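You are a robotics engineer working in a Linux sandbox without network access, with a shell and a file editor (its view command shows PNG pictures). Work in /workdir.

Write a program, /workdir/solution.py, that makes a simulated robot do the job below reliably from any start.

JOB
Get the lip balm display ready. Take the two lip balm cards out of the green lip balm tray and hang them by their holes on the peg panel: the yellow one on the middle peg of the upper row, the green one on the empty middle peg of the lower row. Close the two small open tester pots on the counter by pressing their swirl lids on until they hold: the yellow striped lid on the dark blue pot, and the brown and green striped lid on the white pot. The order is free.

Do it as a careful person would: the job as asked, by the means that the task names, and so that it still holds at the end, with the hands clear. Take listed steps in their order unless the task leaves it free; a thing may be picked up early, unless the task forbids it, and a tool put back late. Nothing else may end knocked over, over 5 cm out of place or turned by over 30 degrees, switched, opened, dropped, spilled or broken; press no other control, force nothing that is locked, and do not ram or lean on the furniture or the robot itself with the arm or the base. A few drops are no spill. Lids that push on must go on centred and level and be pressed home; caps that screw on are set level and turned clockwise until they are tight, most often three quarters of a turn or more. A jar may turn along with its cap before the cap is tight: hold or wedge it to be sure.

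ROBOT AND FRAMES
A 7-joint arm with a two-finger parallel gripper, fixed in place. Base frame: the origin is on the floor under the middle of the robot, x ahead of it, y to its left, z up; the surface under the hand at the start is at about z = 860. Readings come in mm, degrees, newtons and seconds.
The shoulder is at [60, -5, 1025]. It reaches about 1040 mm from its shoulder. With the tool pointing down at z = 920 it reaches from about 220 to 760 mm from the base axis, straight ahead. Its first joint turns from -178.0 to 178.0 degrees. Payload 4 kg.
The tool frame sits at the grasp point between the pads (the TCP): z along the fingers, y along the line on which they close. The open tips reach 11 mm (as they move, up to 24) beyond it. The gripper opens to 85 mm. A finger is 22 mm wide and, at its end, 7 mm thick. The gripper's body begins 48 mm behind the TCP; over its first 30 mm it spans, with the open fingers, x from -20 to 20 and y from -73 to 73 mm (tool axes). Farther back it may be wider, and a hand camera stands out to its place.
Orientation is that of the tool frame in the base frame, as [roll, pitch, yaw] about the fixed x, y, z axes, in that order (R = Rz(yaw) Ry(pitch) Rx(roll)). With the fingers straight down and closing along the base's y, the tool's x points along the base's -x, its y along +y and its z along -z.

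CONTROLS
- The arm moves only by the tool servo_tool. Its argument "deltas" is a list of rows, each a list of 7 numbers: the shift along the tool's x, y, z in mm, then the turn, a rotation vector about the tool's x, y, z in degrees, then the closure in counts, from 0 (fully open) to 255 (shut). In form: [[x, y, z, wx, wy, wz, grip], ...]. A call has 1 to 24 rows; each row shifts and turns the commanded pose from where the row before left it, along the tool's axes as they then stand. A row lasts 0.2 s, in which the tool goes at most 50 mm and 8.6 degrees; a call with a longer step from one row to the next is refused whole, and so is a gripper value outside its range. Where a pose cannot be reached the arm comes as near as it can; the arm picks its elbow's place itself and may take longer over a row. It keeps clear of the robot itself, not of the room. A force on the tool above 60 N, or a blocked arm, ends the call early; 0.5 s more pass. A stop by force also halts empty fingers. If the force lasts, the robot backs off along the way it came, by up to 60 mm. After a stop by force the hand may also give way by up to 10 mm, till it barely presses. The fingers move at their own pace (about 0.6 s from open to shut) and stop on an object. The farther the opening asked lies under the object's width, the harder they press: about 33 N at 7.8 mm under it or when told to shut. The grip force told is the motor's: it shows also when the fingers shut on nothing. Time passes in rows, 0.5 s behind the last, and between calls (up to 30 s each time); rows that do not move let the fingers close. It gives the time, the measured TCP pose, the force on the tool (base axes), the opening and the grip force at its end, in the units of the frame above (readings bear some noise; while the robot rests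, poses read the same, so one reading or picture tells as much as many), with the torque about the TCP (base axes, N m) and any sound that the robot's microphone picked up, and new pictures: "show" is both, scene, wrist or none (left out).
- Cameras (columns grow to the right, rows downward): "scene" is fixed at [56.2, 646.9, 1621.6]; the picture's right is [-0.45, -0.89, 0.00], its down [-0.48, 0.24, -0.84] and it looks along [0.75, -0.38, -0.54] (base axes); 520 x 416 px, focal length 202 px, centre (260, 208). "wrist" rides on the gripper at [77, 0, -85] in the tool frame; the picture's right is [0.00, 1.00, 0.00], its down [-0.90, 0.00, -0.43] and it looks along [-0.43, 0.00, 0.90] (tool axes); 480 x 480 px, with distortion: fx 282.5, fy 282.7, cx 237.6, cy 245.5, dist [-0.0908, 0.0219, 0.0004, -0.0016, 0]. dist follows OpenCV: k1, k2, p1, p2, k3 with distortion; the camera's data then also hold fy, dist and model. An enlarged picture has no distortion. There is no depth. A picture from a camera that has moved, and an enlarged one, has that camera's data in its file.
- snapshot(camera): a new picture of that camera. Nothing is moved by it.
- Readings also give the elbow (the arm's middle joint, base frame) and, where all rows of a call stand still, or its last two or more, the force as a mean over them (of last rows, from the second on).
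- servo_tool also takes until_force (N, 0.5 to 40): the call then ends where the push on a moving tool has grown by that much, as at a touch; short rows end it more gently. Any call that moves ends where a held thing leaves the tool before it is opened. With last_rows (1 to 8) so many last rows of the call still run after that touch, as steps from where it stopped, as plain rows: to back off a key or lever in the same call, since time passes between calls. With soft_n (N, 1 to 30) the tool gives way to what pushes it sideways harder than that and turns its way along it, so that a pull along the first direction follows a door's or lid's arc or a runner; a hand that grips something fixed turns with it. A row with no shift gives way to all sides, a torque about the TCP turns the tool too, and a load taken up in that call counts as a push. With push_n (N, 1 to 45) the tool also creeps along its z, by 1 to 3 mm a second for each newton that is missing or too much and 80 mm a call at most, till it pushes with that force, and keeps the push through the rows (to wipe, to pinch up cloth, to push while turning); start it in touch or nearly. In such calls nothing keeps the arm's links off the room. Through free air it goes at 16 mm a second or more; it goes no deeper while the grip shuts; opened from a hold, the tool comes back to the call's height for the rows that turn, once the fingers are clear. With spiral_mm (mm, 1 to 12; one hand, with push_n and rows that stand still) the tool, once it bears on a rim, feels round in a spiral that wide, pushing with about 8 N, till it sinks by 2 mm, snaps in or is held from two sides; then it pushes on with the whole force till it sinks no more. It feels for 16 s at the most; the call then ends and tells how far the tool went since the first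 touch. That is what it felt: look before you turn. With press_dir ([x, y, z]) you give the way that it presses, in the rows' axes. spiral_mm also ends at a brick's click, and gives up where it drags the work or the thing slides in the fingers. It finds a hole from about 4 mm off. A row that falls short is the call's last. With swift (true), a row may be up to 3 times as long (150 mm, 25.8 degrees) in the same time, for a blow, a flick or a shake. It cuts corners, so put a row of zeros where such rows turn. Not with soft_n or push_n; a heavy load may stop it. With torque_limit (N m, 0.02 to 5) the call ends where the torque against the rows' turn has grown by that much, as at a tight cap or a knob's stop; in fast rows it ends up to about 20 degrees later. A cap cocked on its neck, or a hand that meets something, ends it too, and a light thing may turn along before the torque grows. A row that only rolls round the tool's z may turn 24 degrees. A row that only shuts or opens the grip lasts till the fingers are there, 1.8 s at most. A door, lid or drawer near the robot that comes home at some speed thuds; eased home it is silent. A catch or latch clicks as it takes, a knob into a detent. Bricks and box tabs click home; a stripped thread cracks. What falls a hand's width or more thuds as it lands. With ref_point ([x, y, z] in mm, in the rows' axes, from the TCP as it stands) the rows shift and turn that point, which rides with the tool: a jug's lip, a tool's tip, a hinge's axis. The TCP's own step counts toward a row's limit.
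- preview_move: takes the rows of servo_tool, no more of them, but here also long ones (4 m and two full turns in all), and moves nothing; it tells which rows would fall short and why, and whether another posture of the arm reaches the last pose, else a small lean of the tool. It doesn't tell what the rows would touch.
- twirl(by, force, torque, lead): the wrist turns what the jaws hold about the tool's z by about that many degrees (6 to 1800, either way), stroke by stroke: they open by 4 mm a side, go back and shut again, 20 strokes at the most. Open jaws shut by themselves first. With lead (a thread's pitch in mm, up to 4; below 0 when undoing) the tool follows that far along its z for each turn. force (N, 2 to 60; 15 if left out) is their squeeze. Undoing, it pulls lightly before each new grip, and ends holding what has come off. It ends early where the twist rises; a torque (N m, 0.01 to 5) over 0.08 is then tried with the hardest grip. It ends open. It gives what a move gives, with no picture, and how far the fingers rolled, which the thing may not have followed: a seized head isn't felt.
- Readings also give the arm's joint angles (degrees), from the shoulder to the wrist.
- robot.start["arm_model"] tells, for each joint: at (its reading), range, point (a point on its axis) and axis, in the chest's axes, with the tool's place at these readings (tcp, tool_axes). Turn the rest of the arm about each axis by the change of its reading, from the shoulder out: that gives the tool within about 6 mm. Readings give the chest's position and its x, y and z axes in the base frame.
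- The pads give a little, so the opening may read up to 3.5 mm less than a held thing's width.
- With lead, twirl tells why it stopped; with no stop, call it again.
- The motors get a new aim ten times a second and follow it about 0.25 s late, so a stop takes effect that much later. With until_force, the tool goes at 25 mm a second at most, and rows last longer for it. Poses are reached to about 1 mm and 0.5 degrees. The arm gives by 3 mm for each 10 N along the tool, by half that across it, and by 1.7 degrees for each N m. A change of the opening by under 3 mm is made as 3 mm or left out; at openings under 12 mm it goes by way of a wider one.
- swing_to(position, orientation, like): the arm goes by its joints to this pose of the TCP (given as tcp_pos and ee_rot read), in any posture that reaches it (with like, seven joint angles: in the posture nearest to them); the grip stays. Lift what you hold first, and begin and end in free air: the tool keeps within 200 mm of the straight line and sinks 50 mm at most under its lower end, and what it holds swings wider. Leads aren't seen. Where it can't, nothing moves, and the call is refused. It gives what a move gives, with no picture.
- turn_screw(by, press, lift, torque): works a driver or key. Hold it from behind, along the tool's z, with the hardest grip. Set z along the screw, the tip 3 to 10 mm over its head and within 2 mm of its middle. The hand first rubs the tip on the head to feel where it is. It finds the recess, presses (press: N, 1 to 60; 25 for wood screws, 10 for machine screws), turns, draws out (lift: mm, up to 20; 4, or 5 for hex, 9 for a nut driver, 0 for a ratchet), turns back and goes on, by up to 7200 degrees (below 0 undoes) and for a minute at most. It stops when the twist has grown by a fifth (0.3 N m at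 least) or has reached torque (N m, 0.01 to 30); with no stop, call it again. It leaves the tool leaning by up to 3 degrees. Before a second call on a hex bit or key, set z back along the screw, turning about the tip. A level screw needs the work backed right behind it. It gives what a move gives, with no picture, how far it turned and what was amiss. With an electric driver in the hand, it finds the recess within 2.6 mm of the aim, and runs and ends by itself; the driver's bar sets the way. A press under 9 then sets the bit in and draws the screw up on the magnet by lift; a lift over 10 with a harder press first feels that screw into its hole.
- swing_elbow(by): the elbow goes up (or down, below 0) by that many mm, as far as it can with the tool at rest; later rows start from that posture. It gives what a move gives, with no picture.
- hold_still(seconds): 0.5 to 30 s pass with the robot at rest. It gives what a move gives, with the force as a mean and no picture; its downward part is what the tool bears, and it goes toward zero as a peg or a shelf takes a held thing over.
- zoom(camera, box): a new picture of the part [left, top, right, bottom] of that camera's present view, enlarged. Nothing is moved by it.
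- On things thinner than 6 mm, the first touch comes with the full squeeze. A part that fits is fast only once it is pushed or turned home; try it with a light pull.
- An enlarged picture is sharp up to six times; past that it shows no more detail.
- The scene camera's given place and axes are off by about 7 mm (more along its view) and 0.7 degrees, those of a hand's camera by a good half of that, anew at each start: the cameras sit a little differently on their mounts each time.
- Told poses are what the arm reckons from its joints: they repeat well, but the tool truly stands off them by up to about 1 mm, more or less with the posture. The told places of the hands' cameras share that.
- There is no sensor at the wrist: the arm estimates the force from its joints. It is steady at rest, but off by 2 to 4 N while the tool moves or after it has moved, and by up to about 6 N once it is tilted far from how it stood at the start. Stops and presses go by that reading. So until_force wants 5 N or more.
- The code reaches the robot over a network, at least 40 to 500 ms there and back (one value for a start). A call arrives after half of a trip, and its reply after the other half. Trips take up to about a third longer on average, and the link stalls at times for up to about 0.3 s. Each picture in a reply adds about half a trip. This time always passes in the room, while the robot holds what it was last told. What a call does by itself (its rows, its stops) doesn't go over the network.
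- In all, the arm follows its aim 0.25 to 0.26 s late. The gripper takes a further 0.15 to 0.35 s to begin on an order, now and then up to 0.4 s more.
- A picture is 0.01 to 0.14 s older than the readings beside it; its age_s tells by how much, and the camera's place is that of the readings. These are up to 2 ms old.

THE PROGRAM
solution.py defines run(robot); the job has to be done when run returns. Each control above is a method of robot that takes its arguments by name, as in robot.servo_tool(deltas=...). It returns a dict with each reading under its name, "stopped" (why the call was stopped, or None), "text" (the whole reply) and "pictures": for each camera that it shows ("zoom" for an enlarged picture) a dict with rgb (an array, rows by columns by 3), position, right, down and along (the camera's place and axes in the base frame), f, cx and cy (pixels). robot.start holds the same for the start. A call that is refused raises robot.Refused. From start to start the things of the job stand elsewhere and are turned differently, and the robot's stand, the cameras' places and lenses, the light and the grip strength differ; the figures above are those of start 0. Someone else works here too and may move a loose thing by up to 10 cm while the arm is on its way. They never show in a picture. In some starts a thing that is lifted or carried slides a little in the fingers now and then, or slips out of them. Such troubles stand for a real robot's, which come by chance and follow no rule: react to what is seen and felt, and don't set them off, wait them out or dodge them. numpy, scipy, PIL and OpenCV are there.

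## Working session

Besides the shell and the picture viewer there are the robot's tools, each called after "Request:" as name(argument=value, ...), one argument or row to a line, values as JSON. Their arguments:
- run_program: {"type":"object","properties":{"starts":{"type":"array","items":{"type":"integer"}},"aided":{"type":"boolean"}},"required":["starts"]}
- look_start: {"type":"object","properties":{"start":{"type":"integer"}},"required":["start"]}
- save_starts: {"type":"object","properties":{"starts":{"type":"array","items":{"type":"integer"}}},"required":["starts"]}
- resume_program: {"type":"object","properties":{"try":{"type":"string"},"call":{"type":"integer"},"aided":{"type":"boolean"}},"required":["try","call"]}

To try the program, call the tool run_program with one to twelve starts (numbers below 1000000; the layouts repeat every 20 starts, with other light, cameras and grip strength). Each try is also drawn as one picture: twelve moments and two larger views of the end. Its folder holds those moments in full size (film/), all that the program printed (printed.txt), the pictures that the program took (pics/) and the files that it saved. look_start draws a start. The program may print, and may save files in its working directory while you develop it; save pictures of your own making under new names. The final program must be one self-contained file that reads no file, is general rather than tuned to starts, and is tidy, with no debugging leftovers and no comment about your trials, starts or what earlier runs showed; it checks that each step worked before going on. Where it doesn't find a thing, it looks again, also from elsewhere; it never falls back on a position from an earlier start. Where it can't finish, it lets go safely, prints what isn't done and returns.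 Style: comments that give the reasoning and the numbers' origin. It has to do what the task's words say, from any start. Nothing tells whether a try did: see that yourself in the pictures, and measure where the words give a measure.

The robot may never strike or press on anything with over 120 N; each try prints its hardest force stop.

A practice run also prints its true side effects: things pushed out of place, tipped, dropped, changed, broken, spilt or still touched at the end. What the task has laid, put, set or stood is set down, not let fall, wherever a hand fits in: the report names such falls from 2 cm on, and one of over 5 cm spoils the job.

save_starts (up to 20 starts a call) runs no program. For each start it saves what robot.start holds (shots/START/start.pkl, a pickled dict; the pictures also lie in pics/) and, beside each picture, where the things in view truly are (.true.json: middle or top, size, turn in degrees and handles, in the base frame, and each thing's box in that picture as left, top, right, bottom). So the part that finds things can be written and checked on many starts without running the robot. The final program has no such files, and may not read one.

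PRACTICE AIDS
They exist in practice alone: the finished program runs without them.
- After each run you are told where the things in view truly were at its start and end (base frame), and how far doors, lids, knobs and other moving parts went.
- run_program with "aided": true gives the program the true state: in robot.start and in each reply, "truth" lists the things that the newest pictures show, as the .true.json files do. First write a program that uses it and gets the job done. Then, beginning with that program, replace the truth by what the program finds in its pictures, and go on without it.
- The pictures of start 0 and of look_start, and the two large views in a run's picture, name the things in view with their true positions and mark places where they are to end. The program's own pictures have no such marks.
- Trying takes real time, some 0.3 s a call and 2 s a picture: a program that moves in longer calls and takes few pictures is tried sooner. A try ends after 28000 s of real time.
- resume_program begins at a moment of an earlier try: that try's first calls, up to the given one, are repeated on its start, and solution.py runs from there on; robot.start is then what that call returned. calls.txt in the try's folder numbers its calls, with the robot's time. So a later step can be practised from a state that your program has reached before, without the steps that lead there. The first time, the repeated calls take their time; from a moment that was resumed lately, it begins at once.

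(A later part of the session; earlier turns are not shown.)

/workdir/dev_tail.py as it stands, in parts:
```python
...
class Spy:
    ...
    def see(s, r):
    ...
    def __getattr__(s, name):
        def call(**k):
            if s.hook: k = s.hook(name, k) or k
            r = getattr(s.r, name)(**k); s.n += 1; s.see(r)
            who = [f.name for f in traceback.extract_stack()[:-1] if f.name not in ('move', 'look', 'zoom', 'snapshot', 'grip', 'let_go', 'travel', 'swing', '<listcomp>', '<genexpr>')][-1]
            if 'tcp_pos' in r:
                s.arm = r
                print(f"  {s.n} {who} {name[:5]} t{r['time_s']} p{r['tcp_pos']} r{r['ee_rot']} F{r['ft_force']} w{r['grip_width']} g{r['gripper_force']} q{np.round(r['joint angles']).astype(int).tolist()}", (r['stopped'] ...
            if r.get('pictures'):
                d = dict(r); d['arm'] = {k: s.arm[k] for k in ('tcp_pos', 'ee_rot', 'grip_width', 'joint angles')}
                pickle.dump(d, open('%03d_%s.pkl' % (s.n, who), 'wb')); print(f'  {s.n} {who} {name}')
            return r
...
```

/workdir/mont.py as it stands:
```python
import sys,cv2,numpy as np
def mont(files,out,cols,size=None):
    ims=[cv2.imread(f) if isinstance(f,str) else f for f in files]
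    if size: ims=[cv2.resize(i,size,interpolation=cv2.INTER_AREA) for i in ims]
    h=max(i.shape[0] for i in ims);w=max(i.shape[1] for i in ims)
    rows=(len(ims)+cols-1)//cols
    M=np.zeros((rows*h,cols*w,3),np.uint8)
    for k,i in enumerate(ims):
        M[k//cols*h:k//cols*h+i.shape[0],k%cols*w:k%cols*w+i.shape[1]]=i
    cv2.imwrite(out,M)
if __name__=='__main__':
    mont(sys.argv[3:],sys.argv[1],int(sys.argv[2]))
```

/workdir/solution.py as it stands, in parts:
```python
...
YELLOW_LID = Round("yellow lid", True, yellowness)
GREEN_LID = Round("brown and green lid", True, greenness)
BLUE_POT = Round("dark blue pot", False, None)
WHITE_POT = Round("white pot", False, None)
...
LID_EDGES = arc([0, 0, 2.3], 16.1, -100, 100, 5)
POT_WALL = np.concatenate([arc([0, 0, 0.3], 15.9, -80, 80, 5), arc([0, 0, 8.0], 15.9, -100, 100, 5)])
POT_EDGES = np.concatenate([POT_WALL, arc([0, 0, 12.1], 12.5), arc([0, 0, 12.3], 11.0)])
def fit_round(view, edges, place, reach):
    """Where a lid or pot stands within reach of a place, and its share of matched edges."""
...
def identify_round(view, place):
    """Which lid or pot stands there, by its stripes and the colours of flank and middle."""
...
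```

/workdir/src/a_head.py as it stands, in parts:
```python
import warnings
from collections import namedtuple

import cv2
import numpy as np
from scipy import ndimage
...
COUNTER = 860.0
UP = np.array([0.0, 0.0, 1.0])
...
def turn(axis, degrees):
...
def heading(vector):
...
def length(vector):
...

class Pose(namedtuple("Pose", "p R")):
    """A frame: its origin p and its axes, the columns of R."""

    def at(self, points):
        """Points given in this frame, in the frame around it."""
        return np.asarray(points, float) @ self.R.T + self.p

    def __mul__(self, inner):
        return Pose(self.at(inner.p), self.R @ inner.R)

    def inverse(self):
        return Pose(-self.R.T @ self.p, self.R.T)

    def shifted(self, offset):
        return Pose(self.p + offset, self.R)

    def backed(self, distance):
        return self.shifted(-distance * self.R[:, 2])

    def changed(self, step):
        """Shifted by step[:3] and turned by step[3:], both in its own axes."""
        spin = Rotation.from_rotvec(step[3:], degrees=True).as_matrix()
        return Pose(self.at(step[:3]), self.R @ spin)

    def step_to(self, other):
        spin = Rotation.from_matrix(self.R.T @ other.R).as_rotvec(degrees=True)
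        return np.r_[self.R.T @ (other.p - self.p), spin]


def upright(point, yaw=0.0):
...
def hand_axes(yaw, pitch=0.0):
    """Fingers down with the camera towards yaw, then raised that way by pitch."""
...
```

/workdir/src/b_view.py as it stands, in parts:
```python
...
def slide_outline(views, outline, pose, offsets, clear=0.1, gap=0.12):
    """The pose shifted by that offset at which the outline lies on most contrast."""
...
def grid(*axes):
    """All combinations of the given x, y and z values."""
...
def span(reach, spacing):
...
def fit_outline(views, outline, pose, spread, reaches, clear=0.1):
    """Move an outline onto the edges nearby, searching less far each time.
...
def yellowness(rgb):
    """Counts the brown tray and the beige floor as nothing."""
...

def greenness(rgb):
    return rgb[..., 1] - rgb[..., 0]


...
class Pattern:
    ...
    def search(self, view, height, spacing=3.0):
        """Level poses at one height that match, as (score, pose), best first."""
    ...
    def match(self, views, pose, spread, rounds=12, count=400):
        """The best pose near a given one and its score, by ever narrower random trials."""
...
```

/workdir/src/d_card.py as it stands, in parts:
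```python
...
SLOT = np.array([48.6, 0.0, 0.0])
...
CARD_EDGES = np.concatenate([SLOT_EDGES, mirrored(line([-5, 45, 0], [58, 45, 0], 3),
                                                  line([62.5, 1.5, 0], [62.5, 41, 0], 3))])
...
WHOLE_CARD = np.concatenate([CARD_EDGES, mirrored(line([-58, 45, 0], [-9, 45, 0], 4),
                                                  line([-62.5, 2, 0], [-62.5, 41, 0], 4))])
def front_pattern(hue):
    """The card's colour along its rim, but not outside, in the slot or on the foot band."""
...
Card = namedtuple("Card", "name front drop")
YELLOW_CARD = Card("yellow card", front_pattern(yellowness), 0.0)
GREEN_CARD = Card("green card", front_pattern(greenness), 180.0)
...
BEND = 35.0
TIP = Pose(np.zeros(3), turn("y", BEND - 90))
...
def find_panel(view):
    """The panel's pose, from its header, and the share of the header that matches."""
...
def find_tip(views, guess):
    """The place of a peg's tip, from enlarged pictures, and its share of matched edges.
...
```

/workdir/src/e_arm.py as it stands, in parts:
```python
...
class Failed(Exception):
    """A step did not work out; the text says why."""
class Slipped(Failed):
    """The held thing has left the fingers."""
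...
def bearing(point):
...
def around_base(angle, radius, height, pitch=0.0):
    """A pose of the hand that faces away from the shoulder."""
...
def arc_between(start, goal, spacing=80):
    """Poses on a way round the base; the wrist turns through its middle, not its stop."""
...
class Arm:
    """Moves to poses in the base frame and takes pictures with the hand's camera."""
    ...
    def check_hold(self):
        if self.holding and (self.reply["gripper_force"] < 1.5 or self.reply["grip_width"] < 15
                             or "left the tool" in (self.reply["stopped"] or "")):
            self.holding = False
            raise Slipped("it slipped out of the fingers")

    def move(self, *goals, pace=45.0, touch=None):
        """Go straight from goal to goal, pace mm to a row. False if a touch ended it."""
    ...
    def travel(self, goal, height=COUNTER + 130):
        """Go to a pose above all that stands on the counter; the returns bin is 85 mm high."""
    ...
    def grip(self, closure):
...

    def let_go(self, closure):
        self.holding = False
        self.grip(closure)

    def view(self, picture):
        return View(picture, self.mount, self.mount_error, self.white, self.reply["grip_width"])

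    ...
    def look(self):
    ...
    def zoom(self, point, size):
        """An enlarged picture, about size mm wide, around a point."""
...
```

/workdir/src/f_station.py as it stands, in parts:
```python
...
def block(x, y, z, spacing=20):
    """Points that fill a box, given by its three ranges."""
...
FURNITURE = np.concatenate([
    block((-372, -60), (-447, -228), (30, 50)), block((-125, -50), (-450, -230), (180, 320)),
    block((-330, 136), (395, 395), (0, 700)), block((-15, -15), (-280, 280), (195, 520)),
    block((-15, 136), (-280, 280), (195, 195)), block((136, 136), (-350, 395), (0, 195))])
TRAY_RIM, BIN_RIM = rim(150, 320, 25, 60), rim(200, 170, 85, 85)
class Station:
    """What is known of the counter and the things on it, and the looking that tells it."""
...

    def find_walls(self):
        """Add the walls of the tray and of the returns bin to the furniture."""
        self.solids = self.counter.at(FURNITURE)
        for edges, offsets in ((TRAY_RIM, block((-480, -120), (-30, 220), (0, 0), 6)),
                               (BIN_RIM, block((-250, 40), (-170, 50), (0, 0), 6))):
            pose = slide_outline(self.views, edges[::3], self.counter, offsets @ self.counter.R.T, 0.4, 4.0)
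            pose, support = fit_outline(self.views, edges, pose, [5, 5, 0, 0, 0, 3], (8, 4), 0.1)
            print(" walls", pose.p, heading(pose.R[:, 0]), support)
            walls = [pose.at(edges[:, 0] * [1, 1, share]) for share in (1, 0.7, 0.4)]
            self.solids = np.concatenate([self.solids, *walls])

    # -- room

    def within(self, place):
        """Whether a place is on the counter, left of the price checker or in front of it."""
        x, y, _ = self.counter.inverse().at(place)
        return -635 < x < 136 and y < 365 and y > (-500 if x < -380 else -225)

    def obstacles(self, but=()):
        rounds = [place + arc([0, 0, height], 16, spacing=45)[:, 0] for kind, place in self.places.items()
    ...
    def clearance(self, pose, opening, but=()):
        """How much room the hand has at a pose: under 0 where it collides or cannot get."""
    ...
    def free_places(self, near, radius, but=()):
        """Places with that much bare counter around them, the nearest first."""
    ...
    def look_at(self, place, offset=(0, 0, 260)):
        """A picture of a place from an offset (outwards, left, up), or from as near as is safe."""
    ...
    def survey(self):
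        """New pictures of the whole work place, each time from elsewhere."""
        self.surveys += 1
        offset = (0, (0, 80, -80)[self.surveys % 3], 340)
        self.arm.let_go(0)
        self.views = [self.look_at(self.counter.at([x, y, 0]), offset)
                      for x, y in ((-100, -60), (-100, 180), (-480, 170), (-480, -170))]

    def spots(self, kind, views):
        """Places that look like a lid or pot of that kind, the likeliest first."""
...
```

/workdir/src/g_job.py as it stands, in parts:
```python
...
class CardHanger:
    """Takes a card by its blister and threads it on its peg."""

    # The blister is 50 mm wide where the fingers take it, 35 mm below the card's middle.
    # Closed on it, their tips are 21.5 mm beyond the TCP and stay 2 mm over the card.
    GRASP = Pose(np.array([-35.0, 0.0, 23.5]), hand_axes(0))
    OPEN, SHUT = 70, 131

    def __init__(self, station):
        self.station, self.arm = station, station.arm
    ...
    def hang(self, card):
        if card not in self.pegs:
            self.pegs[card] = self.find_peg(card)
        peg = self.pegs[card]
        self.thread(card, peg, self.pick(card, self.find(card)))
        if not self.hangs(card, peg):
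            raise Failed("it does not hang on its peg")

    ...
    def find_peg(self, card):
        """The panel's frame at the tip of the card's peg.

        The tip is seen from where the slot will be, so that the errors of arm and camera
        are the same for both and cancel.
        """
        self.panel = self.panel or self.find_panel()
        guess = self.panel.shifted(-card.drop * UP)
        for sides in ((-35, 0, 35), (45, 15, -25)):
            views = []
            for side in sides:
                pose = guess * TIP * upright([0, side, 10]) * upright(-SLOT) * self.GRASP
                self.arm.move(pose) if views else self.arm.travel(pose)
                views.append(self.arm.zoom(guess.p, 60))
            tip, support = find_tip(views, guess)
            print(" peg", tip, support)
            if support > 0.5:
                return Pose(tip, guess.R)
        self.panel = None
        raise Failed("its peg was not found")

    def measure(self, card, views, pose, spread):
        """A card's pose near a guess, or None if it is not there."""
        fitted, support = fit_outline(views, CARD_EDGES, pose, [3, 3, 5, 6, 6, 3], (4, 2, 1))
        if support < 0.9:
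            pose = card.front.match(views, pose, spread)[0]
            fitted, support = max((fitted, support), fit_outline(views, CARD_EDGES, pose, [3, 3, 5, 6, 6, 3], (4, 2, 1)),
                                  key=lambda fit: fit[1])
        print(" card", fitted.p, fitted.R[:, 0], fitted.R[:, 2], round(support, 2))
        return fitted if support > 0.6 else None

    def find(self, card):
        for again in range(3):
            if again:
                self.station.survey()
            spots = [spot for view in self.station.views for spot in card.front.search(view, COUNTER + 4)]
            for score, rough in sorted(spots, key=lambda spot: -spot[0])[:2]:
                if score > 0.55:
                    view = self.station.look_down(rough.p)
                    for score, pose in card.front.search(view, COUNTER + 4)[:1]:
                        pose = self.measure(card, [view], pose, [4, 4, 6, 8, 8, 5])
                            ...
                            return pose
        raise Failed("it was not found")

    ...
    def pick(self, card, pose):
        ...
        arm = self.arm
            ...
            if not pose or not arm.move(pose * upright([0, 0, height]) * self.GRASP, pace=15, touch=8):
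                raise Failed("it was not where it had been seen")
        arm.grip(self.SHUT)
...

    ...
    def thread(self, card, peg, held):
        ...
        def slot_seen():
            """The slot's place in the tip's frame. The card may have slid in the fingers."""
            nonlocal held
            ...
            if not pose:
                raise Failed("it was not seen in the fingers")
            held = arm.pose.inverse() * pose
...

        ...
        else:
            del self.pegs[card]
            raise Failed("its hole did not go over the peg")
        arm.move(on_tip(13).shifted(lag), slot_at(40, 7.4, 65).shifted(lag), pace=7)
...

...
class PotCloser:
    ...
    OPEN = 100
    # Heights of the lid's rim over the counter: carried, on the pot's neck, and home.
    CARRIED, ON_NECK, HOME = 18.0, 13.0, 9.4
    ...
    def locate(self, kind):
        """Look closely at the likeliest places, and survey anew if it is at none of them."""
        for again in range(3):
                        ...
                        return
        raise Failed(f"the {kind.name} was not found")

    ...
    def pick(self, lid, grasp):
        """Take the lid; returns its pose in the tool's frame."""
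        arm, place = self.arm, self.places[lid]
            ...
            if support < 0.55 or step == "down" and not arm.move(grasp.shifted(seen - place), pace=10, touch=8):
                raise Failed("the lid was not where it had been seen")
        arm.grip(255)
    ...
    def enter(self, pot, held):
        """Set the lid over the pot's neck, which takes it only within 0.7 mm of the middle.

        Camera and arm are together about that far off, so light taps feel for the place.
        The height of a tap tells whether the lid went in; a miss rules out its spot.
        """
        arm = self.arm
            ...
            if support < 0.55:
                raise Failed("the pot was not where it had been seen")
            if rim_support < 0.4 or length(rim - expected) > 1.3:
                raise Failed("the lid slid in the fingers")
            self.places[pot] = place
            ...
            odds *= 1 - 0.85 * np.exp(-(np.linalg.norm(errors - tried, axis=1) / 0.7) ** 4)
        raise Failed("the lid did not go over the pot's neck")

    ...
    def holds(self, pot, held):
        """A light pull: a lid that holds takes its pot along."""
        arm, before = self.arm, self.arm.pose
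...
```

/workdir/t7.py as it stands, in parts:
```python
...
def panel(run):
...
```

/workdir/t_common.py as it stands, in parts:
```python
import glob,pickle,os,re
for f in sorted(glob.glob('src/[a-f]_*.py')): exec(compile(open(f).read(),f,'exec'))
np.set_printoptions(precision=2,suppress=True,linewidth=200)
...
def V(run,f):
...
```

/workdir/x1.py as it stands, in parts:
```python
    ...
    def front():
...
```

```bash
cd /workdir && python - <<'EOF'
s=open('src/b_view.py').read()
s=s.replace('''def greenness(rgb):''','''def lemonness(rgb):
    """The yellow card holds 0.35 times as much blue as red, the yellow returns bin only 0.2."""
    return np.minimum(yellowness(rgb), 2.5 * (rgb[..., 2] - 0.23 * rgb[..., 0]))


def greenness(rgb):''')
open('src/b_view.py','w').write(s)
s=open('src/d_card.py').read()
s=s.replace('front_pattern(yellowness)','front_pattern(lemonness)')
open('src/d_card.py','w').write(s)

s=open('src/f_station.py').read()
s=s.replace('''                      for x, y in ((-100, -60), (-100, 180), (-480, 170), (-480, -170))]
''','''                      for x, y in ((-100, -60), (-100, 180), (-480, 170), (-480, -170))]
        self.find_walls()
''')
open('src/f_station.py','w').write(s)

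s=open('src/e_arm.py').read()
s=s.replace('''    def view(self, picture):
''','''    def withdraw(self):
        """Set down whatever is still held, open the fingers a little and draw them back."""
        with suppress(Failed):
            if self.holding:
                self.move(self.aim.shifted((COUNTER - self.aim.p[2]) * UP), pace=5, touch=6)
        self.let_go(max(0, min(self.closure - 50, 100)))
        with suppress(Failed):
            self.move(self.aim.backed(60), pace=25)

    def view(self, picture):
''')
open('src/e_arm.py','w').write(s)
s=open('src/a_head.py').read()
s=s.replace("from collections import namedtuple\n","from collections import namedtuple\nfrom contextlib import suppress\nfrom itertools import product\n")
open('src/a_head.py','w').write(s)
EOF
cat > src/g_hang.py <<'EOF'


# ---------------------------------------------------------------- hanging the cards

def blister_grasp(spin=0, lean=0, roll=0):
    """A pose of the hand, in a card's frame, for taking it by its blister.

    The blister is a rounded triangle, 33 mm tall. It is widest, 50 mm, 35 mm below the card's
    middle; the other ways across it pass 24 mm below. Closed on it, the finger tips are
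    21.5 mm beyond the TCP. Their lowest corner stays 2 mm over the card.
    """
    rise = 2 + np.abs(np.sin(np.radians([lean, roll]))) @ [11, 33]
    axes = hand_axes(spin, lean) @ turn("x", roll)
    return Pose(np.array([-24 if spin % 180 else -35, 0, rise]), axes).backed(21.5)


class CardHanger:
    """Takes a card by its blister and threads it on its peg."""

    GRASP = blister_grasp()
    # Closures for openings of 62 and 38 mm; the latter presses the blister with 10 to 19 N.
    OPEN, SHUT = 70, 131

    def __init__(self, station):
        self.station, self.arm = station, station.arm
        self.pegs, self.homes = {}, {}

    def hang(self, card):
        if card not in self.pegs:
            self.pegs[card] = self.find_peg(card)
        peg, pose = self.pegs[card], self.find(card)
        self.homes.setdefault(card, pose)
        grasp = self.choose_grasp(pose)
        if grasp is not self.GRASP:
            # It lies awkwardly, so it is first laid where the usual grasp has room.
            self.lay_down(card, self.pick(card, pose, grasp))
            pose = self.find(card, [self.arm.look()])
        held = self.pick(card, pose, self.GRASP)
        self.arm.travel(self.on_tip(peg, held, -50), COUNTER)
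        try:
            # A card that slips at the peg may be on it already.
            with suppress(Slipped):
                self.thread(card, peg, held)
        except Failed:
            del self.pegs[card]
            self.arm.move(self.on_tip(peg, held, -50), pace=15)
            self.lay_down(card, held)
            raise
        if not self.hangs(card, peg):
            raise Slipped("it does not hang on its peg")

    # -- finding

    def find_peg(self, card):
        """The panel's frame at the tip of the card's peg.

        The tip is seen from where the slot will be, so that the errors of arm and camera
        are the same for both and cancel.
        """
        guess = self.station.panel.shifted(-card.drop * UP)
        for sides in ((-35, 0, 35), (45, 15, -25)):
            views = []
            for side in sides:
                pose = guess * TIP * upright([0, side, 10]) * upright(-SLOT) * self.GRASP
                self.arm.move(pose) if views else self.arm.travel(pose)
                views.append(self.arm.zoom(guess.p, 60))
            tip, support = find_tip(views, guess)
            print(" peg", tip, support)
            if support > 0.5:
                return Pose(tip, guess.R)
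        self.station.panel = self.station.find_panel()
        raise Failed("its peg was not found")

    def measure(self, card, views, pose, spread, edges=CARD_EDGES):
        """A card's pose near a guess, or None if it is not there."""
        def fit(guess):
            return fit_outline(views, edges, guess, [3, 3, 5, 6, 6, 3], (4, 2, 1))

        fitted, support = fit(pose)
        if support < 0.9:
            matched = card.front.match(views, pose, spread, rounds=10 + max(spread))[0]
            fitted, support = max((fitted, support), fit(matched), key=lambda found: found[1])
        print(" card", fitted.p, fitted.R[:, 0], fitted.R[:, 2], round(support, 2))
        return fitted if support > 0.6 else None

    def spots(self, card, views):
        """Poses where the card may lie flat or lean on a wall, the likeliest first."""
        found = [spot for view in views for height in (4, 40) for spot in card.front.search(view, COUNTER + height)]
        return [pose for score, pose in sorted(found, key=lambda spot: -spot[0]) if self.station.within(pose.p)]

    def find(self, card, views=None):
        """Look closely at the likeliest places, and survey anew if it is at none of them."""
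        for again in range(3):
            if again:
                self.station.survey()
            spots = self.spots(card, self.station.views if again or not views else views)
            for place in apart([spot.p for spot in spots], 60)[:3]:
                seen = [self.station.look_at(place)]
                for rough in self.spots(card, seen)[:1]:
                    pose = self.measure(card, seen, rough, [4, 4, 6, 8, 8, 5], WHOLE_CARD)
                    if not pose or pose.p[2] > COUNTER + 12:
                        # One picture tells little of the height and slant of a card that leans.
                        seen.append(self.station.look_at(rough.p, (-90, 70, 220)))
                        pose = self.measure(card, seen, pose or rough, [15, 15, 25, 30, 30, 15], WHOLE_CARD)
                    if pose and pose.p[2] < COUNTER + 120:
                        return pose
        raise Failed("it was not found")

    # -- handling

    def room(self, pose):
        """The hand's clearance at a pose and lifted from it."""
        return min(self.station.clearance(pose.shifted(up * UP), 62) for up in (0, 50, 110))

    def choose_grasp(self, pose):
        """The usual grasp if it has room, else the one with most room and least slant."""
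        print(" room", self.room(pose * self.GRASP))
        if self.room(pose * self.GRASP) > 2:
            return self.GRASP
        options = []
        for angles in product((0, 180, 90, -90, 50, -50, 130, -130), (0, 20, -20, 45, -45), (0, 15, -15)):
            room = self.room(pose * blister_grasp(*angles))
            effort = 5 * bool(angles[0] % 180) + np.abs(angles) @ [0.01, 0.04, 0.2]
            options.append((min(room, 12) - effort, room, angles))
        _, room, angles = max(options)
        print(" grasp", angles, room)
        if room < -4:
            raise Failed("it lies where the hand has no room")
        return blister_grasp(*angles) if any(angles) else self.GRASP

    def pick(self, card, pose, grasp):
        """Take the card and lift it clear; returns its pose in the tool's frame."""
        arm, usual = self.arm, grasp is self.GRASP
        arm.let_go(self.OPEN if usual else self.OPEN - 20)
        arm.travel((pose * grasp).backed(55))
        # Someone may move the card meanwhile, so it is looked at again on the way down.
        for distance in (4, 0):
            seen = self.measure(card, [arm.look()], pose, [2, 2, 2, 2, 2, 2])
            # The camera has a good view of the card only from the usual grasp.
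            pose = seen if usual else pose
            if not pose or not arm.move((pose * grasp).backed(distance), pace=15, touch=8) and distance:
                raise Failed("it was not where it had been seen")
        arm.grip(self.SHUT if usual else self.OPEN + 9)
        self.tighten()
        held = arm.pose.inverse() * pose
        # Up over the nearest walls, then out from under the pegs.
        near = np.linalg.norm(self.station.solids - pose.p, axis=1) < 130
        top = self.station.solids[near, 2].max(initial=COUNTER + 40)
        lifted = arm.aim.shifted((top + 20 - pose.at(WHOLE_CARD[:, 0])[:, 2].min()) * UP)
        under = max(0.0, self.station.panel.inverse().at(pose.p)[0] + 130)
        arm.move(lifted, lifted.shifted(-under * self.station.panel.R[:, 0]))
        return held

    def tighten(self):
        """Get a firm hold. 9 counts add up to 12 N, and the blister cracks at about 24 N."""
        while self.arm.reply["gripper_force"] < 9 and self.arm.closure < 160:
            self.arm.grip(self.arm.closure + 9)
        self.arm.holding = True
        self.arm.check_hold()

    def lay_down(self, card, held):
        """Lay a held card where it came from, or on a free part of the counter."""
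        arm, home = self.arm, self.homes[card]
        spots = [upright(place + UP, bearing(place) + aside)
                 for place in self.station.free_places(home.p, 85)[:8] for aside in (0, 60, -60, 120, -120)]
        for spot in [home] + spots:
            goal = spot * held.inverse()
            if min(self.room(goal), self.room(spot * self.GRASP)) > 2:
                arm.travel(goal.shifted(15 * UP), COUNTER + 160)
                arm.move(goal.shifted(-6 * UP), pace=4, touch=5)
                arm.let_go(self.OPEN - 20)
                arm.move(arm.aim.backed(50), arm.aim.backed(50).shifted(60 * UP))
                return
        raise Failed("there was no room to lay it down")

    @staticmethod
    def slot_at(peg, held, ahead, down, pitch=90 - BEND):
        """The hand's pose that has the slot so far beyond and below the peg's tip."""
        return peg * Pose(np.array([ahead, 0, -down]), turn("y", -pitch)) * upright(-SLOT) * held.inverse()

    def on_tip(self, peg, held, depth):
        return self.slot_at(peg, held, depth * np.cos(np.radians(BEND)), depth * np.sin(np.radians(BEND)))

    def thread(self, card, peg, held):
        arm = self.arm

        def slot_seen():
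            """The slot's place in the tip's frame. The card may have slid in the fingers."""
            nonlocal held
            self.tighten()
            pose = self.measure(card, [arm.look()], arm.pose * held, [3, 3, 2, 4, 4, 4])
            if not pose:
                raise Failed("it was not seen in the fingers")
            held = arm.pose.inverse() * pose
            print(" slot", (peg * TIP).inverse().at(pose.at(SLOT)), held.p)
            return (peg * TIP).inverse().at(pose.at(SLOT))

        for _ in range(4):
            arm.move(self.on_tip(peg, held, -14), pace=20)
            slot_seen()
            # What the arm lacks of its aim now, it will still lack 2 cm farther on.
            lag = arm.aim.p - arm.pose.p
            arm.move(*(self.on_tip(peg, held, depth).shifted(lag) for depth in (-7, 7)), pace=7)
            # A tip that misses the slot holds the card back. The slot leaves the rod
            # 2 mm above and below, and 11 mm to each side.
            above, aside, before = slot_seen()
            if before < -3.5 and abs(above) < 3 and abs(aside) < 11:
                # Down the bent end, then 3 cm along the level rod, 7.4 mm under the tip.
                arm.move(self.on_tip(peg, held, 13).shifted(lag),
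                         self.slot_at(peg, held, 40, 7.4, 65).shifted(lag), pace=7)
                return
        raise Failed("its hole did not go over the peg")

    def hangs(self, card, peg):
        """Let go, draw back and see whether the rod runs through the card's slot."""
        self.arm.let_go(self.OPEN - 10)
        viewpoint = self.slot_at(peg, self.GRASP.inverse(), 40, 7.4, 65).backed(70)
        self.arm.move(self.arm.aim.backed(50), viewpoint, pace=25)
        hanging = peg * Pose(np.array([40, 0, -9.5]), turn("y", -90)) * upright(-SLOT)
        for _ in range(3):
            pose = self.measure(card, [self.arm.look()], hanging, [3, 5, 15, 6, 12, 5])
            if pose:
                ahead, aside, up = peg.inverse().at(pose.at(SLOT))
                print(" hangs", ahead, aside, up)
                if 5 < ahead < 90 and abs(aside) < 14 and abs(up + 9.5) < 7:
                    return True
            self.arm.move(self.arm.aim.shifted(peg.R @ [-15, 0, 10]))
        return False
EOF
cat > src/h_close.py <<'EOF'


# ---------------------------------------------------------------- closing the pots

class PotCloser:
    """Takes a lid by its rim, sets it on its pot and presses it home from above."""

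    # The closure for an opening of 52 mm; lids and pots are 32 mm wide.
    OPEN = 100
    # Heights of the lid's rim over the counter: carried, on the pot's neck, and home.
    CARRIED, ON_NECK, HOME = 18.0, 13.0, 9.4

    def __init__(self, station):
        self.station, self.arm, self.places = station, station.arm, station.places

    def close(self, lid, pot):
        arm, places = self.arm, self.places
        self.locate(lid)
        try:
            # After a slip the lid may be on its pot already, hiding it.
            if pot in places and length(places[lid] - places[pot]) < 20:
                grasp, snapped = self.choose_grasps([lid], (lid, pot))[0].shifted(self.HOME * UP), False
                arm.let_go(self.OPEN)
                arm.travel(grasp.shifted(35 * UP))
            else:
                grasp = self.put_on(lid, pot)
                snapped = self.press(grasp)
            if not self.holds(lid, grasp, snapped):
                self.put_aside(lid, pot, self.station.free_places(places[pot], 60, (lid,))[0])
                raise Failed("the lid did not hold")
            self.set_down(lid, grasp.shifted(-2 * UP))
        except Slipped:
            places[lid] = self.under_tips(arm.pose)
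            raise

    # -- finding

    def locate(self, kind):
        """Look closely at the likeliest places, and survey anew if it is at none of them."""
        station = self.station
        for again in range(3):
            if again:
                station.survey()
            last_seen = [self.places.pop(kind)] if kind in self.places else []
            for centre in apart(last_seen + station.spots(kind, station.views), 40)[:3]:
                for place in station.spots(kind, [station.look_at(centre, (40, 0, 240))])[:2]:
                    view = self.arm.zoom(place, 70)
                    place, support = fit_round(view, LID_EDGES if kind.is_lid else POT_EDGES, place, 12)
                    print(" round", kind.name, place, round(support, 2), getattr(identify_round(view, place), "name", None))
                    if support > 0.6 and identify_round(view, place) is kind:
                        self.places[kind] = place
                        return
        raise Failed(f"the {kind.name} was not found")

    # -- handling

    @staticmethod
    def rim_grasp(place, yaw, lean):
        """Closed on a lid the finger tips are 23.5 mm beyond the TCP; they end 2.7 mm over its rim."""
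        return Pose(place + 2.7 * UP, hand_axes(yaw, -lean)).backed(23.5)

    @staticmethod
    def under_tips(pose):
        return np.r_[pose.at([0, 0, 23.5])[:2], COUNTER]

    def choose_grasps(self, kinds, but=()):
        """Poses of the hand at lids or pots, turned to where the fingers have room.

        Near the base the hand has to lean back. It leans alike at all, so the lid stays level.
        """
        for lean in (0, 6, 12, 18):
            grasps = []
            for kind in kinds:
                place, options = self.places[kind], []
                for aside in range(-120, 121, 15):
                    pose = self.rim_grasp(place, bearing(place) + aside, lean)
                    room = min(self.station.clearance(pose.shifted(up * UP), 52, (kind, *but)) for up in (0, 100))
                    options += [(min(room, 15) - abs(aside) / 60, pose)] if room > -3 else []
                grasps += [max(options, key=lambda option: option[0])[1]] if options else []
            if len(grasps) == len(kinds):
                return grasps
        raise Failed("the hand has no room at the lid or the pot")

    def put_on(self, lid, pot):
        """Leave the lid over the pot's neck; returns the pose for holding it there."""
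        self.locate(pot)
        at_lid, at_pot = self.choose_grasps([lid, pot])
        held = self.pick(lid, at_lid)
        self.carry(at_pot.shifted(self.CARRIED * UP), (lid, pot))
        try:
            self.enter(pot, held)
        except Failed:
            if self.arm.holding:
                self.put_aside(lid, pot, self.places[lid])
            raise
        self.places[lid] = self.places[pot]
        self.arm.let_go(self.OPEN)
        return self.arm.pose.shifted((self.HOME - self.rim_height(held)) * UP)

    def pick(self, lid, grasp):
        """Take the lid; returns its pose in the tool's frame."""
        arm, place = self.arm, self.places[lid]
        arm.let_go(self.OPEN)
        arm.travel(grasp.shifted(45 * UP))
        # Someone may move the lid meanwhile, so it is looked at before each step.
        for step in ("down", "shut"):
            seen, support = fit_round(arm.zoom(place + 10 * UP, 50), LID_EDGES, place, 4)
            print(" lid", seen, round(support, 2))
            if support < 0.55 or step == "down" and not arm.move(grasp.shifted(seen - place), pace=10, touch=8):
                raise Failed("the lid was not where it had been seen")
        arm.take()
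        seen, support = fit_round(arm.zoom(seen + 10 * UP, 50), LID_EDGES, seen, 5)
        print(" gripped", seen, round(support, 2))
        held = arm.pose.inverse() * upright(seen, heading(arm.pose.R[:, 0]))
        arm.move(arm.aim.shifted(self.CARRIED * UP), pace=10)
        return held

    def carry(self, goal, but):
        """Go no higher than the things on the way call for."""
        ends = [self.arm.aim, goal]
        way = arc_between(*ends, spacing=15)
        # The lid stands out 5 mm from the fingers.
        needed = min(9.0, *(self.station.clearance(pose, 32, but) - 0.5 for pose in ends))
        for rise in (0, 15, 30, 60, 110):
            if all(self.station.clearance(pose.shifted(rise * UP), 32, but) > needed for pose in way):
                break
        print(" carry", rise)
        self.arm.travel(goal, goal.p[2] + rise)

    def rim_height(self, held):
        return self.arm.pose.at(held.p)[2] - COUNTER

    def enter(self, pot, held):
        """Set the lid over the pot's neck, which takes it only within 0.7 mm of the middle.

        Camera and arm are together about that far off, so light taps feel for the place.
        The height of a tap tells whether the lid went in; a miss rules out its spot.
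        """
        arm = self.arm
        errors = grid(span(2.4, 0.2), span(2.4, 0.2), [0])
        odds = np.exp(-0.5 * (errors ** 2).sum(1) / 0.7 ** 2)
        for _ in range(20):
            expected = arm.pose.at(held.p)
            view = arm.zoom(expected, 50)
            rim, rim_support = fit_round(view, LID_EDGES, expected, 3)
            place, support = fit_round(view, POT_WALL, self.places[pot], 2)
            if support < 0.7:
                place, support = fit_round(view, POT_WALL, self.places[pot], 8)
            print(" enter", rim - expected, round(rim_support, 2), place, round(support, 2))
            if support < 0.55:
                raise Failed("the pot was not where it had been seen")
            if rim_support < 0.4 or length(rim - expected) > 1.3:
                raise Failed("the lid slid in the fingers")
            self.places[pot] = place
            centred = arm.pose.p + place + (self.ON_NECK + 2.5) * UP - rim
            goal = centred + errors[np.argmax(odds)]
            # The joints stick by up to 0.6 mm, so it is the measured pose that is steered.
            for _ in range(3):
                over = arm.aim.shifted(goal - arm.pose.p)
                arm.move(over.shifted(3 * UP), over, pace=6)
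                if length((goal - arm.pose.p)[:2]) < 0.5:
                    break
            tried = (arm.pose.p - centred) * [1, 1, 0]
            arm.move(arm.aim.shifted((self.HOME - 4 - self.rim_height(held)) * UP), pace=1.5, touch=5)
            print(" tap", round(self.rim_height(held), 1), errors[np.argmax(odds)], tried)
            if self.rim_height(held) < self.ON_NECK - 1.2:
                return
            odds *= 1 - 0.85 * np.exp(-(np.linalg.norm(errors - tried, axis=1) / 0.7) ** 4)
        raise Failed("the lid did not go over the pot's neck")

    def press(self, grasp):
        """Press on the lid's tip, 27 mm over its rim, with the shut fingers; True if it snaps.

        Pushed by its flanks, it would slide in the grip. Each step adds about 7 N; lids take
        45 N at most, and one that gives way by more than its seat allows has tipped.
        """
        arm, snapped = self.arm, False
        arm.move(grasp.shifted(34 * UP), pace=15)
        arm.grip(255)
        arm.move(grasp.shifted(18 * UP), pace=3, touch=5)
        touched = arm.pose.p[2]
        for _ in range(10):
            snapped = "snap" in arm.heard
            if snapped or arm.reply["ft_force"][2] > 46 or arm.pose.p[2] < touched - 5:
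                break
            arm.move(arm.aim.shifted(-3.5 * UP), pace=2)
        arm.move(grasp.shifted(34 * UP), pace=15)
        arm.grip(self.OPEN)
        return snapped

    def holds(self, lid, grasp, snapped):
        """A light pull: a lid that holds takes its pot along."""
        arm = self.arm
        if not arm.move(grasp, pace=10, touch=8):
            raise Failed("something was in the fingers' way")
        arm.take()
        before, place = arm.pose, self.under_tips(arm.pose)
        arm.move(arm.aim.shifted(12 * UP), pace=6)
        view = arm.zoom(place + 15 * UP, 50)
        left, lifted = (fit_round(view, POT_WALL, at, 2.5)[1] for at in (place, place + arm.pose.p - before.p))
        print(" holds", left, lifted, snapped)
        # Under its lid the white pot may be hard to make out; left behind, it is plain to see.
        return lifted > left or snapped and left < 0.7

    def put_aside(self, lid, pot, place):
        """Take a held lid off the pot and set it down."""
        arm = self.arm
        arm.move(arm.aim.shifted(6 * UP))
        self.places[lid] = place
        goal = self.choose_grasps([lid])[0]
        self.carry(goal.shifted((self.CARRIED + 6) * UP), (lid,))
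        self.set_down(lid, goal.shifted(-2 * UP))

    def set_down(self, lid, lowest):
        arm = self.arm
        arm.move(lowest, pace=4, touch=5)
        self.places[lid] = self.under_tips(arm.pose)
        arm.let_go(self.OPEN)
        arm.move(arm.aim.shifted(60 * UP), pace=20)
EOF
cat > src/i_run.py <<'EOF'


# ---------------------------------------------------------------- the job

def attempt(station, step, things, tries=6):
    """Do one step, starting it afresh after each mishap. Returns why it failed, or None."""
    arm, mishap = station.arm, None
    for _ in range(tries):
        try:
            if isinstance(mishap, Slipped) and isinstance(things[0], Card):
                station.survey()
            return step(*things)
        except (Failed, arm.robot.Refused) as failure:
            mishap = failure
            print(f"{things[0].name}: {mishap}")
            arm.withdraw()
    return mishap


def run(robot):
    arm = Arm(robot)
    try:
        station = Station(arm)
    except Failed as failure:
        print(f"Nothing is done: {failure}.")
        return
    hanger, closer = CardHanger(station), PotCloser(station)
    # The upper card goes first, so that nothing is carried over the lower one.
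    steps = [("hang the yellow card", hanger.hang, (YELLOW_CARD,)),
             ("hang the green card", hanger.hang, (GREEN_CARD,)),
             ("close the dark blue pot", closer.close, (YELLOW_LID, BLUE_POT)),
             ("close the white pot", closer.close, (GREEN_LID, WHITE_POT))]
    for name, step, things in steps:
        failure = attempt(station, step, things)
        print(f"Not done: {name} ({failure})." if failure else f"Done: {name}.")
    with suppress(Failed):
        arm.travel(around_base(0, 400, 1200, 22))
EOF
mv src/g_job.py old/g_job_028.py
python - <<'EOF'
s=open('/workdir/src/e_arm.py').read()
s=s.replace('''    def let_go(self, closure):''','''    def take(self):
        self.holding = True
        self.grip(255)

    def let_go(self, closure):''')
open('/workdir/src/e_arm.py','w').write(s)
s=open('/workdir/src/a_head.py').read()
s=s.replace('''class Pose(''','''def apart(places, distance):
    """The places without those that lie near an earlier one."""
    kept = []
    for place in places:
        if all(length((place - other)[:2]) > distance for other in kept):
            kept.append(place)
    return kept


class Pose(''')
open('/workdir/src/a_head.py','w').write(s)
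EOF
cat > build.sh <<'EOF'
#!/bin/bash
# dev build; optional extra file(s)
cd /workdir; cat src/[a-i]_*.py dev_tail.py "$@" > solution.py; python -m pyflakes solution.py 2>/dev/null | grep -v "multiple imports\|redefinition\|inject\|imported but" ; python -c "import ast;ast.parse(open('solution.py').read())"
EOF
chmod +x build.sh; ./build.sh; sed -i "s/src\/\[a-f\]_/src\/[a-i]_/" t_common.py; grep -n "HEARD" runs/027_start100/log.txt | cut -c1-220; grep -h -B3 -A1 "HEARD snap" runs/027_start101/log.txt | cut -c1-150
```

```text
146:  109 push servo t144.8 p[336.3, 256.1, 919.6] r[179.7, -0.5, 43.0] F[-2.6, -0.9, 23.7] w0.0 g16.5 q[34, 18, -11, 110, 5, 51, -5]  HEARD snap 
192:  146 push servo t188.8 p[267.0, 88.9, 919.9] r[-180.0, -0.3, 23.1] F[-2.6, 1.3, 27.4] w0.0 g15.7 q[19, 0, -4, 134, 0, 46, 0]  HEARD snap 
  86 press_from_above servo t141.9 p[302.1, 194.3, 921.1] r[-179.9, -0.1, 39.2] F[0.2, -1.4, -0.9] w0.0 g29.6 q[68, 11, 35, 122, -8, 49, 11] stopped i
  87 push servo t143.1 p[302.5, 194.7, 920.9] r[-179.8, -0.3, 39.2] F[-0.4, -1.9, 5.4] w0.0 g29.7 q[68, 11, 34, 122, -8, 49, 11]   
  88 push servo t144.2 p[303.0, 194.9, 920.6] r[-179.7, -0.4, 39.2] F[-1.3, -2.4, 15.0] w0.0 g30.2 q[68, 11, 34, 122, -9, 49, 11]   
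  89 push servo t145.4 p[302.7, 194.9, 919.8] r[-179.7, -0.4, 39.1] F[-3.0, -3.6, 20.2] w0.0 g29.8 q[68, 11, 34, 122, -9, 48, 11]  HEARD snap 
  90 push servo t146.7 p[302.2, 194.2, 920.9] r[-179.9, -0.2, 39.2] F[0.5, -1.8, -1.9] w0.0 g32.3 q[68, 11, 34, 122, -8, 49, 11]   
--
  121 press_from_above servo t192.7 p[260.1, 38.2, 929.0] r[-179.7, -0.1, 10.6] F[1.5, -1.0, 0.2] w52.0 g0.0 q[65, -9, 49, 137, 9, 50, -12]   
  122 press_from_above servo t194.3 p[260.1, 38.3, 929.1] r[-179.7, -0.1, 10.6] F[1.6, -1.0, 0.2] w0.0 g29.0 q[65, -9, 49, 137, 9, 50, -11]   
  123 press_from_above servo t196.1 p[260.3, 38.2, 921.1] r[-179.7, 0.0, 10.6] F[1.5, -1.0, 0.8] w0.0 g30.4 q[65, -8, 50, 138, 8, 47, -9] stopped in r
  124 push servo t197.3 p[260.6, 38.4, 920.1] r[-179.7, -0.2, 10.6] F[0.1, -2.7, 8.6] w0.0 g30.2 q[65, -8, 50, 138, 8, 47, -9]  HEARD snap 
  125 push servo t198.3 p[259.9, 37.4, 921.1] r[-179.7, -0.1, 10.6] F[1.5, -1.5, -1.3] w0.0 g28.2 q[64, -8, 50, 138, 8, 47, -9]   
```

```bash
cd /workdir && python - <<'EOF'
s=open('src/g_hang.py').read()
old=s[s.index("        self.arm.travel(self.on_tip(peg, held, -50), COUNTER)"):s.index("        if not self.hangs(card, peg):")]
new='''        before_peg = self.on_tip(peg, held, -50)
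        try:
            self.arm.travel(before_peg, COUNTER)
            # A card that slips at the peg may be on it already.
            with suppress(Slipped):
                self.thread(card, peg, held)
        except Failed:
            if self.arm.holding:
                del self.pegs[card]
                self.arm.move(self.arm.aim.backed(50), pace=15)
                self.lay_down(card, held)
            raise
'''
s=s.replace(old,new).replace("        before_peg = self.on_tip(peg, held, -50)\n","").replace("self.arm.travel(before_peg, COUNTER)","self.arm.travel(self.on_tip(peg, held, -50), COUNTER)")
open('src/g_hang.py','w').write(s)
EOF
./build.sh; cat > t15.py <<'EOF'
exec(open('t_common.py').read())
import io,contextlib,time
for run in sorted(map(os.path.basename,glob.glob('runs/02[78]_*'))):
    rv=[V(run,f) for f in pick(run,'survey')[:3]]; T={t['name']:t for r,v in rv for t in r['truth'] if not(t['name'].endswith('lip balm') and t['centre'][2]>1000)}
    pg=T['upper middle peg']; st=Station.__new__(Station); st.views=[v for r,v in rv]; st.arm=None
    st.counter=upright([*pg['top'][:2],COUNTER],pg['yaw']+90)*upright([-68,0,0])
    with contextlib.redirect_stdout(io.StringIO()): st.find_walls()
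    st.places = {kind: place for kind in (YELLOW_LID, GREEN_LID, BLUE_POT, WHITE_POT) for place in st.spots(kind, st.views)[:1]}
    h=CardHanger(st); c=PotCloser(st); out=[]; t=time.time()
    for card,n in ((YELLOW_CARD,'lemon lip balm'),(GREEN_CARD,'mint lip balm')):
        pose=upright([*T[n]['centre'][:2],864],T[n]['yaw']+90); sp=h.spots(card,st.views)
        out+=[round(h.room(pose*h.GRASP),1),round(length(sp[0].p-pose.p)),len(apart([s.p for s in sp],60))]
    t=time.time()-t
    for k in ((YELLOW_LID,BLUE_POT),(GREEN_LID,WHITE_POT)):
        g=c.choose_grasps(k); out+=[[(round(heading(p.R[:,0])-bearing(p.p)),round(st.clearance(p,52,(kk,)))) for p,kk in zip(g,k)]]
    print(run[9:],*out,len(st.free_places(pose.p,85)),len(st.free_places(pose.p,60)),round(t,1))
EOF
python t15.py
```

```text
100 6.1 3 24 26.5 1 12 [(15, 18), (30, 18)] [(0, 28), (0, 27)] 19 61 1.4
101 9.8 14 25 24.4 1 8 [(-30, 15), (0, 16)] [(0, 23), (-15, 19)] 23 68 1.5
102 6.9 4 10 -18.3 2 9 [(0, 28), (0, 28)] [(0, 28), (0, 11)] 11 60 1.5
103 7.5 1 13 12.5 1 11 [(0, 28), (0, 26)] [(0, 28), (0, 28)] 27 69 1.5
104 10.1 14 19 -18.0 3 14 [(0, 28), (0, 18)] [(0, 28), (0, 25)] 11 56 1.5
105 7.7 3 25 -18.4 3 13 [(0, 28), (0, 28)] [(0, 28), (0, 28)] 12 60 1.4
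106 6.4 2 19 23.9 2 12 [(0, 20), (0, 28)] [(0, 28), (-30, 13)] 31 68 1.3
107 4.8 5 19 -19.4 2 16 [(30, 25), (45, 23)] [(0, 28), (0, 28)] 10 63 1.2
24 11.5 41 18 -19.1 5 17 [(0, 28), (0, 15)] [(0, 28), (0, 26)] 11 56 1.2
27 11.3 2 18 -19.8 4 16 [(30, 19), (45, 17)] [(0, 28), (0, 28)] 10 61 1.3
3 5.8 36 19 12.5 2 11 [(0, 28), (0, 22)] [(0, 28), (0, 28)] 26 73 1.4
32 9.5 3 16 23.8 1 6 [(-15, 17), (30, 22)] [(0, 23), (0, 15)] 23 62 1.4
6 8.9 42 18 22.7 4 12 [(0, 20), (0, 28)] [(0, 28), (-30, 12)] 25 64 1.4
8 6.4 2 17 26.9 2 10 [(0, 28), (-30, 23)] [(0, 28), (-15, 17)] 22 64 1.4
```

```bash
cd /workdir && python - <<'EOF'
s=open('src/f_station.py').read()
old=s[s.index("    def find_walls(self):"):s.index("    # -- room")]
new='''    def find_walls(self):
        """Add the walls of the tray, and of the returns bin behind it, to the furniture."""
        self.solids = self.counter.at(FURNITURE)
        front = -550.0
        for edges, sideways in ((TRAY_RIM, (-30, 220)), (BIN_RIM, (-170, 50))):
            depth = np.ptp(edges[:, 0, 0])
            offsets = block((front + depth / 2, 136 - depth / 2), sideways, (0, 0), 6) @ self.counter.R.T
            pose = slide_outline(self.views, edges[::3], self.counter, offsets, 0.4, 4.0)
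            pose, support = fit_outline(self.views, edges, pose, [5, 5, 0, 0, 0, 3], (8, 4), 0.1)
            print(" walls", pose.p, heading(pose.R[:, 0]), support)
            walls = [pose.at(edges[:, 0] * [1, 1, share]) for share in (1, 0.7, 0.4)]
            self.solids = np.concatenate([self.solids, *walls])
            front = min(self.counter.inverse().at(pose.p)[0] + depth / 2, -70.0)

'''
open('src/f_station.py','w').write(s.replace(old,new))
EOF
cat > t15.py <<'EOF'
exec(open('t_common.py').read())
import io,contextlib,time
for run in sorted(map(os.path.basename,glob.glob('runs/02[78]_*'))):
    rv=[V(run,f) for f in pick(run,'survey')[:3]]; T={t['name']:t for r,v in rv for t in r['truth'] if not(t['name'].endswith('lip balm') and t['centre'][2]>1000)}
    pg=T['upper middle peg']; st=Station.__new__(Station); st.views=[v for r,v in rv]; st.arm=None
    st.counter=upright([*pg['top'][:2],COUNTER],pg['yaw']+90)*upright([-68,0,0])
    b=io.StringIO()
    with contextlib.redirect_stdout(b): st.find_walls()
    w=[[float(x) for x in re.findall(r'-?\d+\.?\d*(?:e-?\d+)?',l)] for l in b.getvalue().splitlines()]
    tr=T['lip balm tray']; tp=upright([*tr['centre'][:2],COUNTER],tr['yaw']+90)
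    out=[(tp.inverse().at(w[1][:3])[:2]-[230,-170]).round()]
    st.places = {kind: place for kind in (YELLOW_LID, GREEN_LID, BLUE_POT, WHITE_POT) for place in st.spots(kind, st.views)[:1]}
    h=CardHanger(st)
    for card,n in ((YELLOW_CARD,'lemon lip balm'),(GREEN_CARD,'mint lip balm')):
        pose=upright([*T[n]['centre'][:2],864],T[n]['yaw']+90)
        out+=[round(h.room(pose*h.GRASP),1)]
        for H in (4,40):
            f=[(s,length((p.p-pose.p)[:2])) for v in st.views for s,p in card.front.search(v,COUNTER+H) if st.within(p.p)]
            out+=['%.2f/%.2f'%(max([s for s,d in f if d<50],default=0),max([s for s,d in f if d>50],default=0))]
    print(run[9:],*out)
EOF
python t15.py
```

```text
100 [-8.  3.] 6.0 0.86/0.49 0.77/0.50 26.2 0.91/0.31 0.70/0.35
101 [-2.  6.] 9.9 0.86/0.50 0.84/0.51 24.4 0.93/0.30 0.70/0.35
102 [-34.   5.] 6.9 0.81/0.44 0.75/0.44 22.7 0.93/0.31 0.71/0.31
103 [-48.   6.] 8.8 0.83/0.43 0.77/0.46 16.6 0.98/0.36 0.68/0.37
104 [-21.  10.] 9.7 0.79/0.46 0.78/0.45 24.6 0.93/0.33 0.68/0.33
105 [-14.   3.] 7.7 0.93/0.49 0.80/0.49 21.8 0.99/0.31 0.71/0.35
106 [-12.   5.] 6.3 0.84/0.47 0.77/0.48 24.0 0.97/0.32 0.69/0.29
107 [-37.  -7.] 4.6 0.88/0.43 0.82/0.40 25.0 0.96/0.34 0.68/0.39
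24 [-37.   7.] 11.5 0.79/0.41 0.83/0.43 26.1 0.93/0.33 0.71/0.32
27 [-21.   7.] 11.2 0.80/0.43 0.77/0.42 25.3 0.91/0.31 0.68/0.31
3 [-49.   6.] 6.5 0.80/0.44 0.81/0.43 17.4 0.91/0.41 0.67/0.43
32 [-9.  5.] 9.4 0.89/0.43 0.74/0.45 23.9 0.91/0.29 0.69/0.29
6 [-10.   6.] 9.0 0.83/0.48 0.86/0.51 22.8 0.96/0.34 0.71/0.31
8 [-15.   5.] 6.4 0.80/0.50 0.76/0.49 26.7 0.90/0.30 0.67/0.29
```

```bash
cd /workdir && python - <<'EOF'
s=open('src/g_hang.py').read()
old=s[s.index('        """Poses where the card may lie flat'):s.index("    def find(self, card")]
new='''        """Poses where the card may lie flat or, less likely, lean on a wall; the likeliest first."""
        found = [(score - doubt, pose) for view in views for height, doubt in ((4, 0.0), (40, 0.1))
                 for score, pose in card.front.search(view, COUNTER + height) if self.station.within(pose.p)]
        return [pose for _, pose in sorted(found, key=lambda spot: -spot[0])]

'''
open('src/g_hang.py','w').write(s.replace(old,new))
EOF
./build.sh
```

```text
(no output)
```

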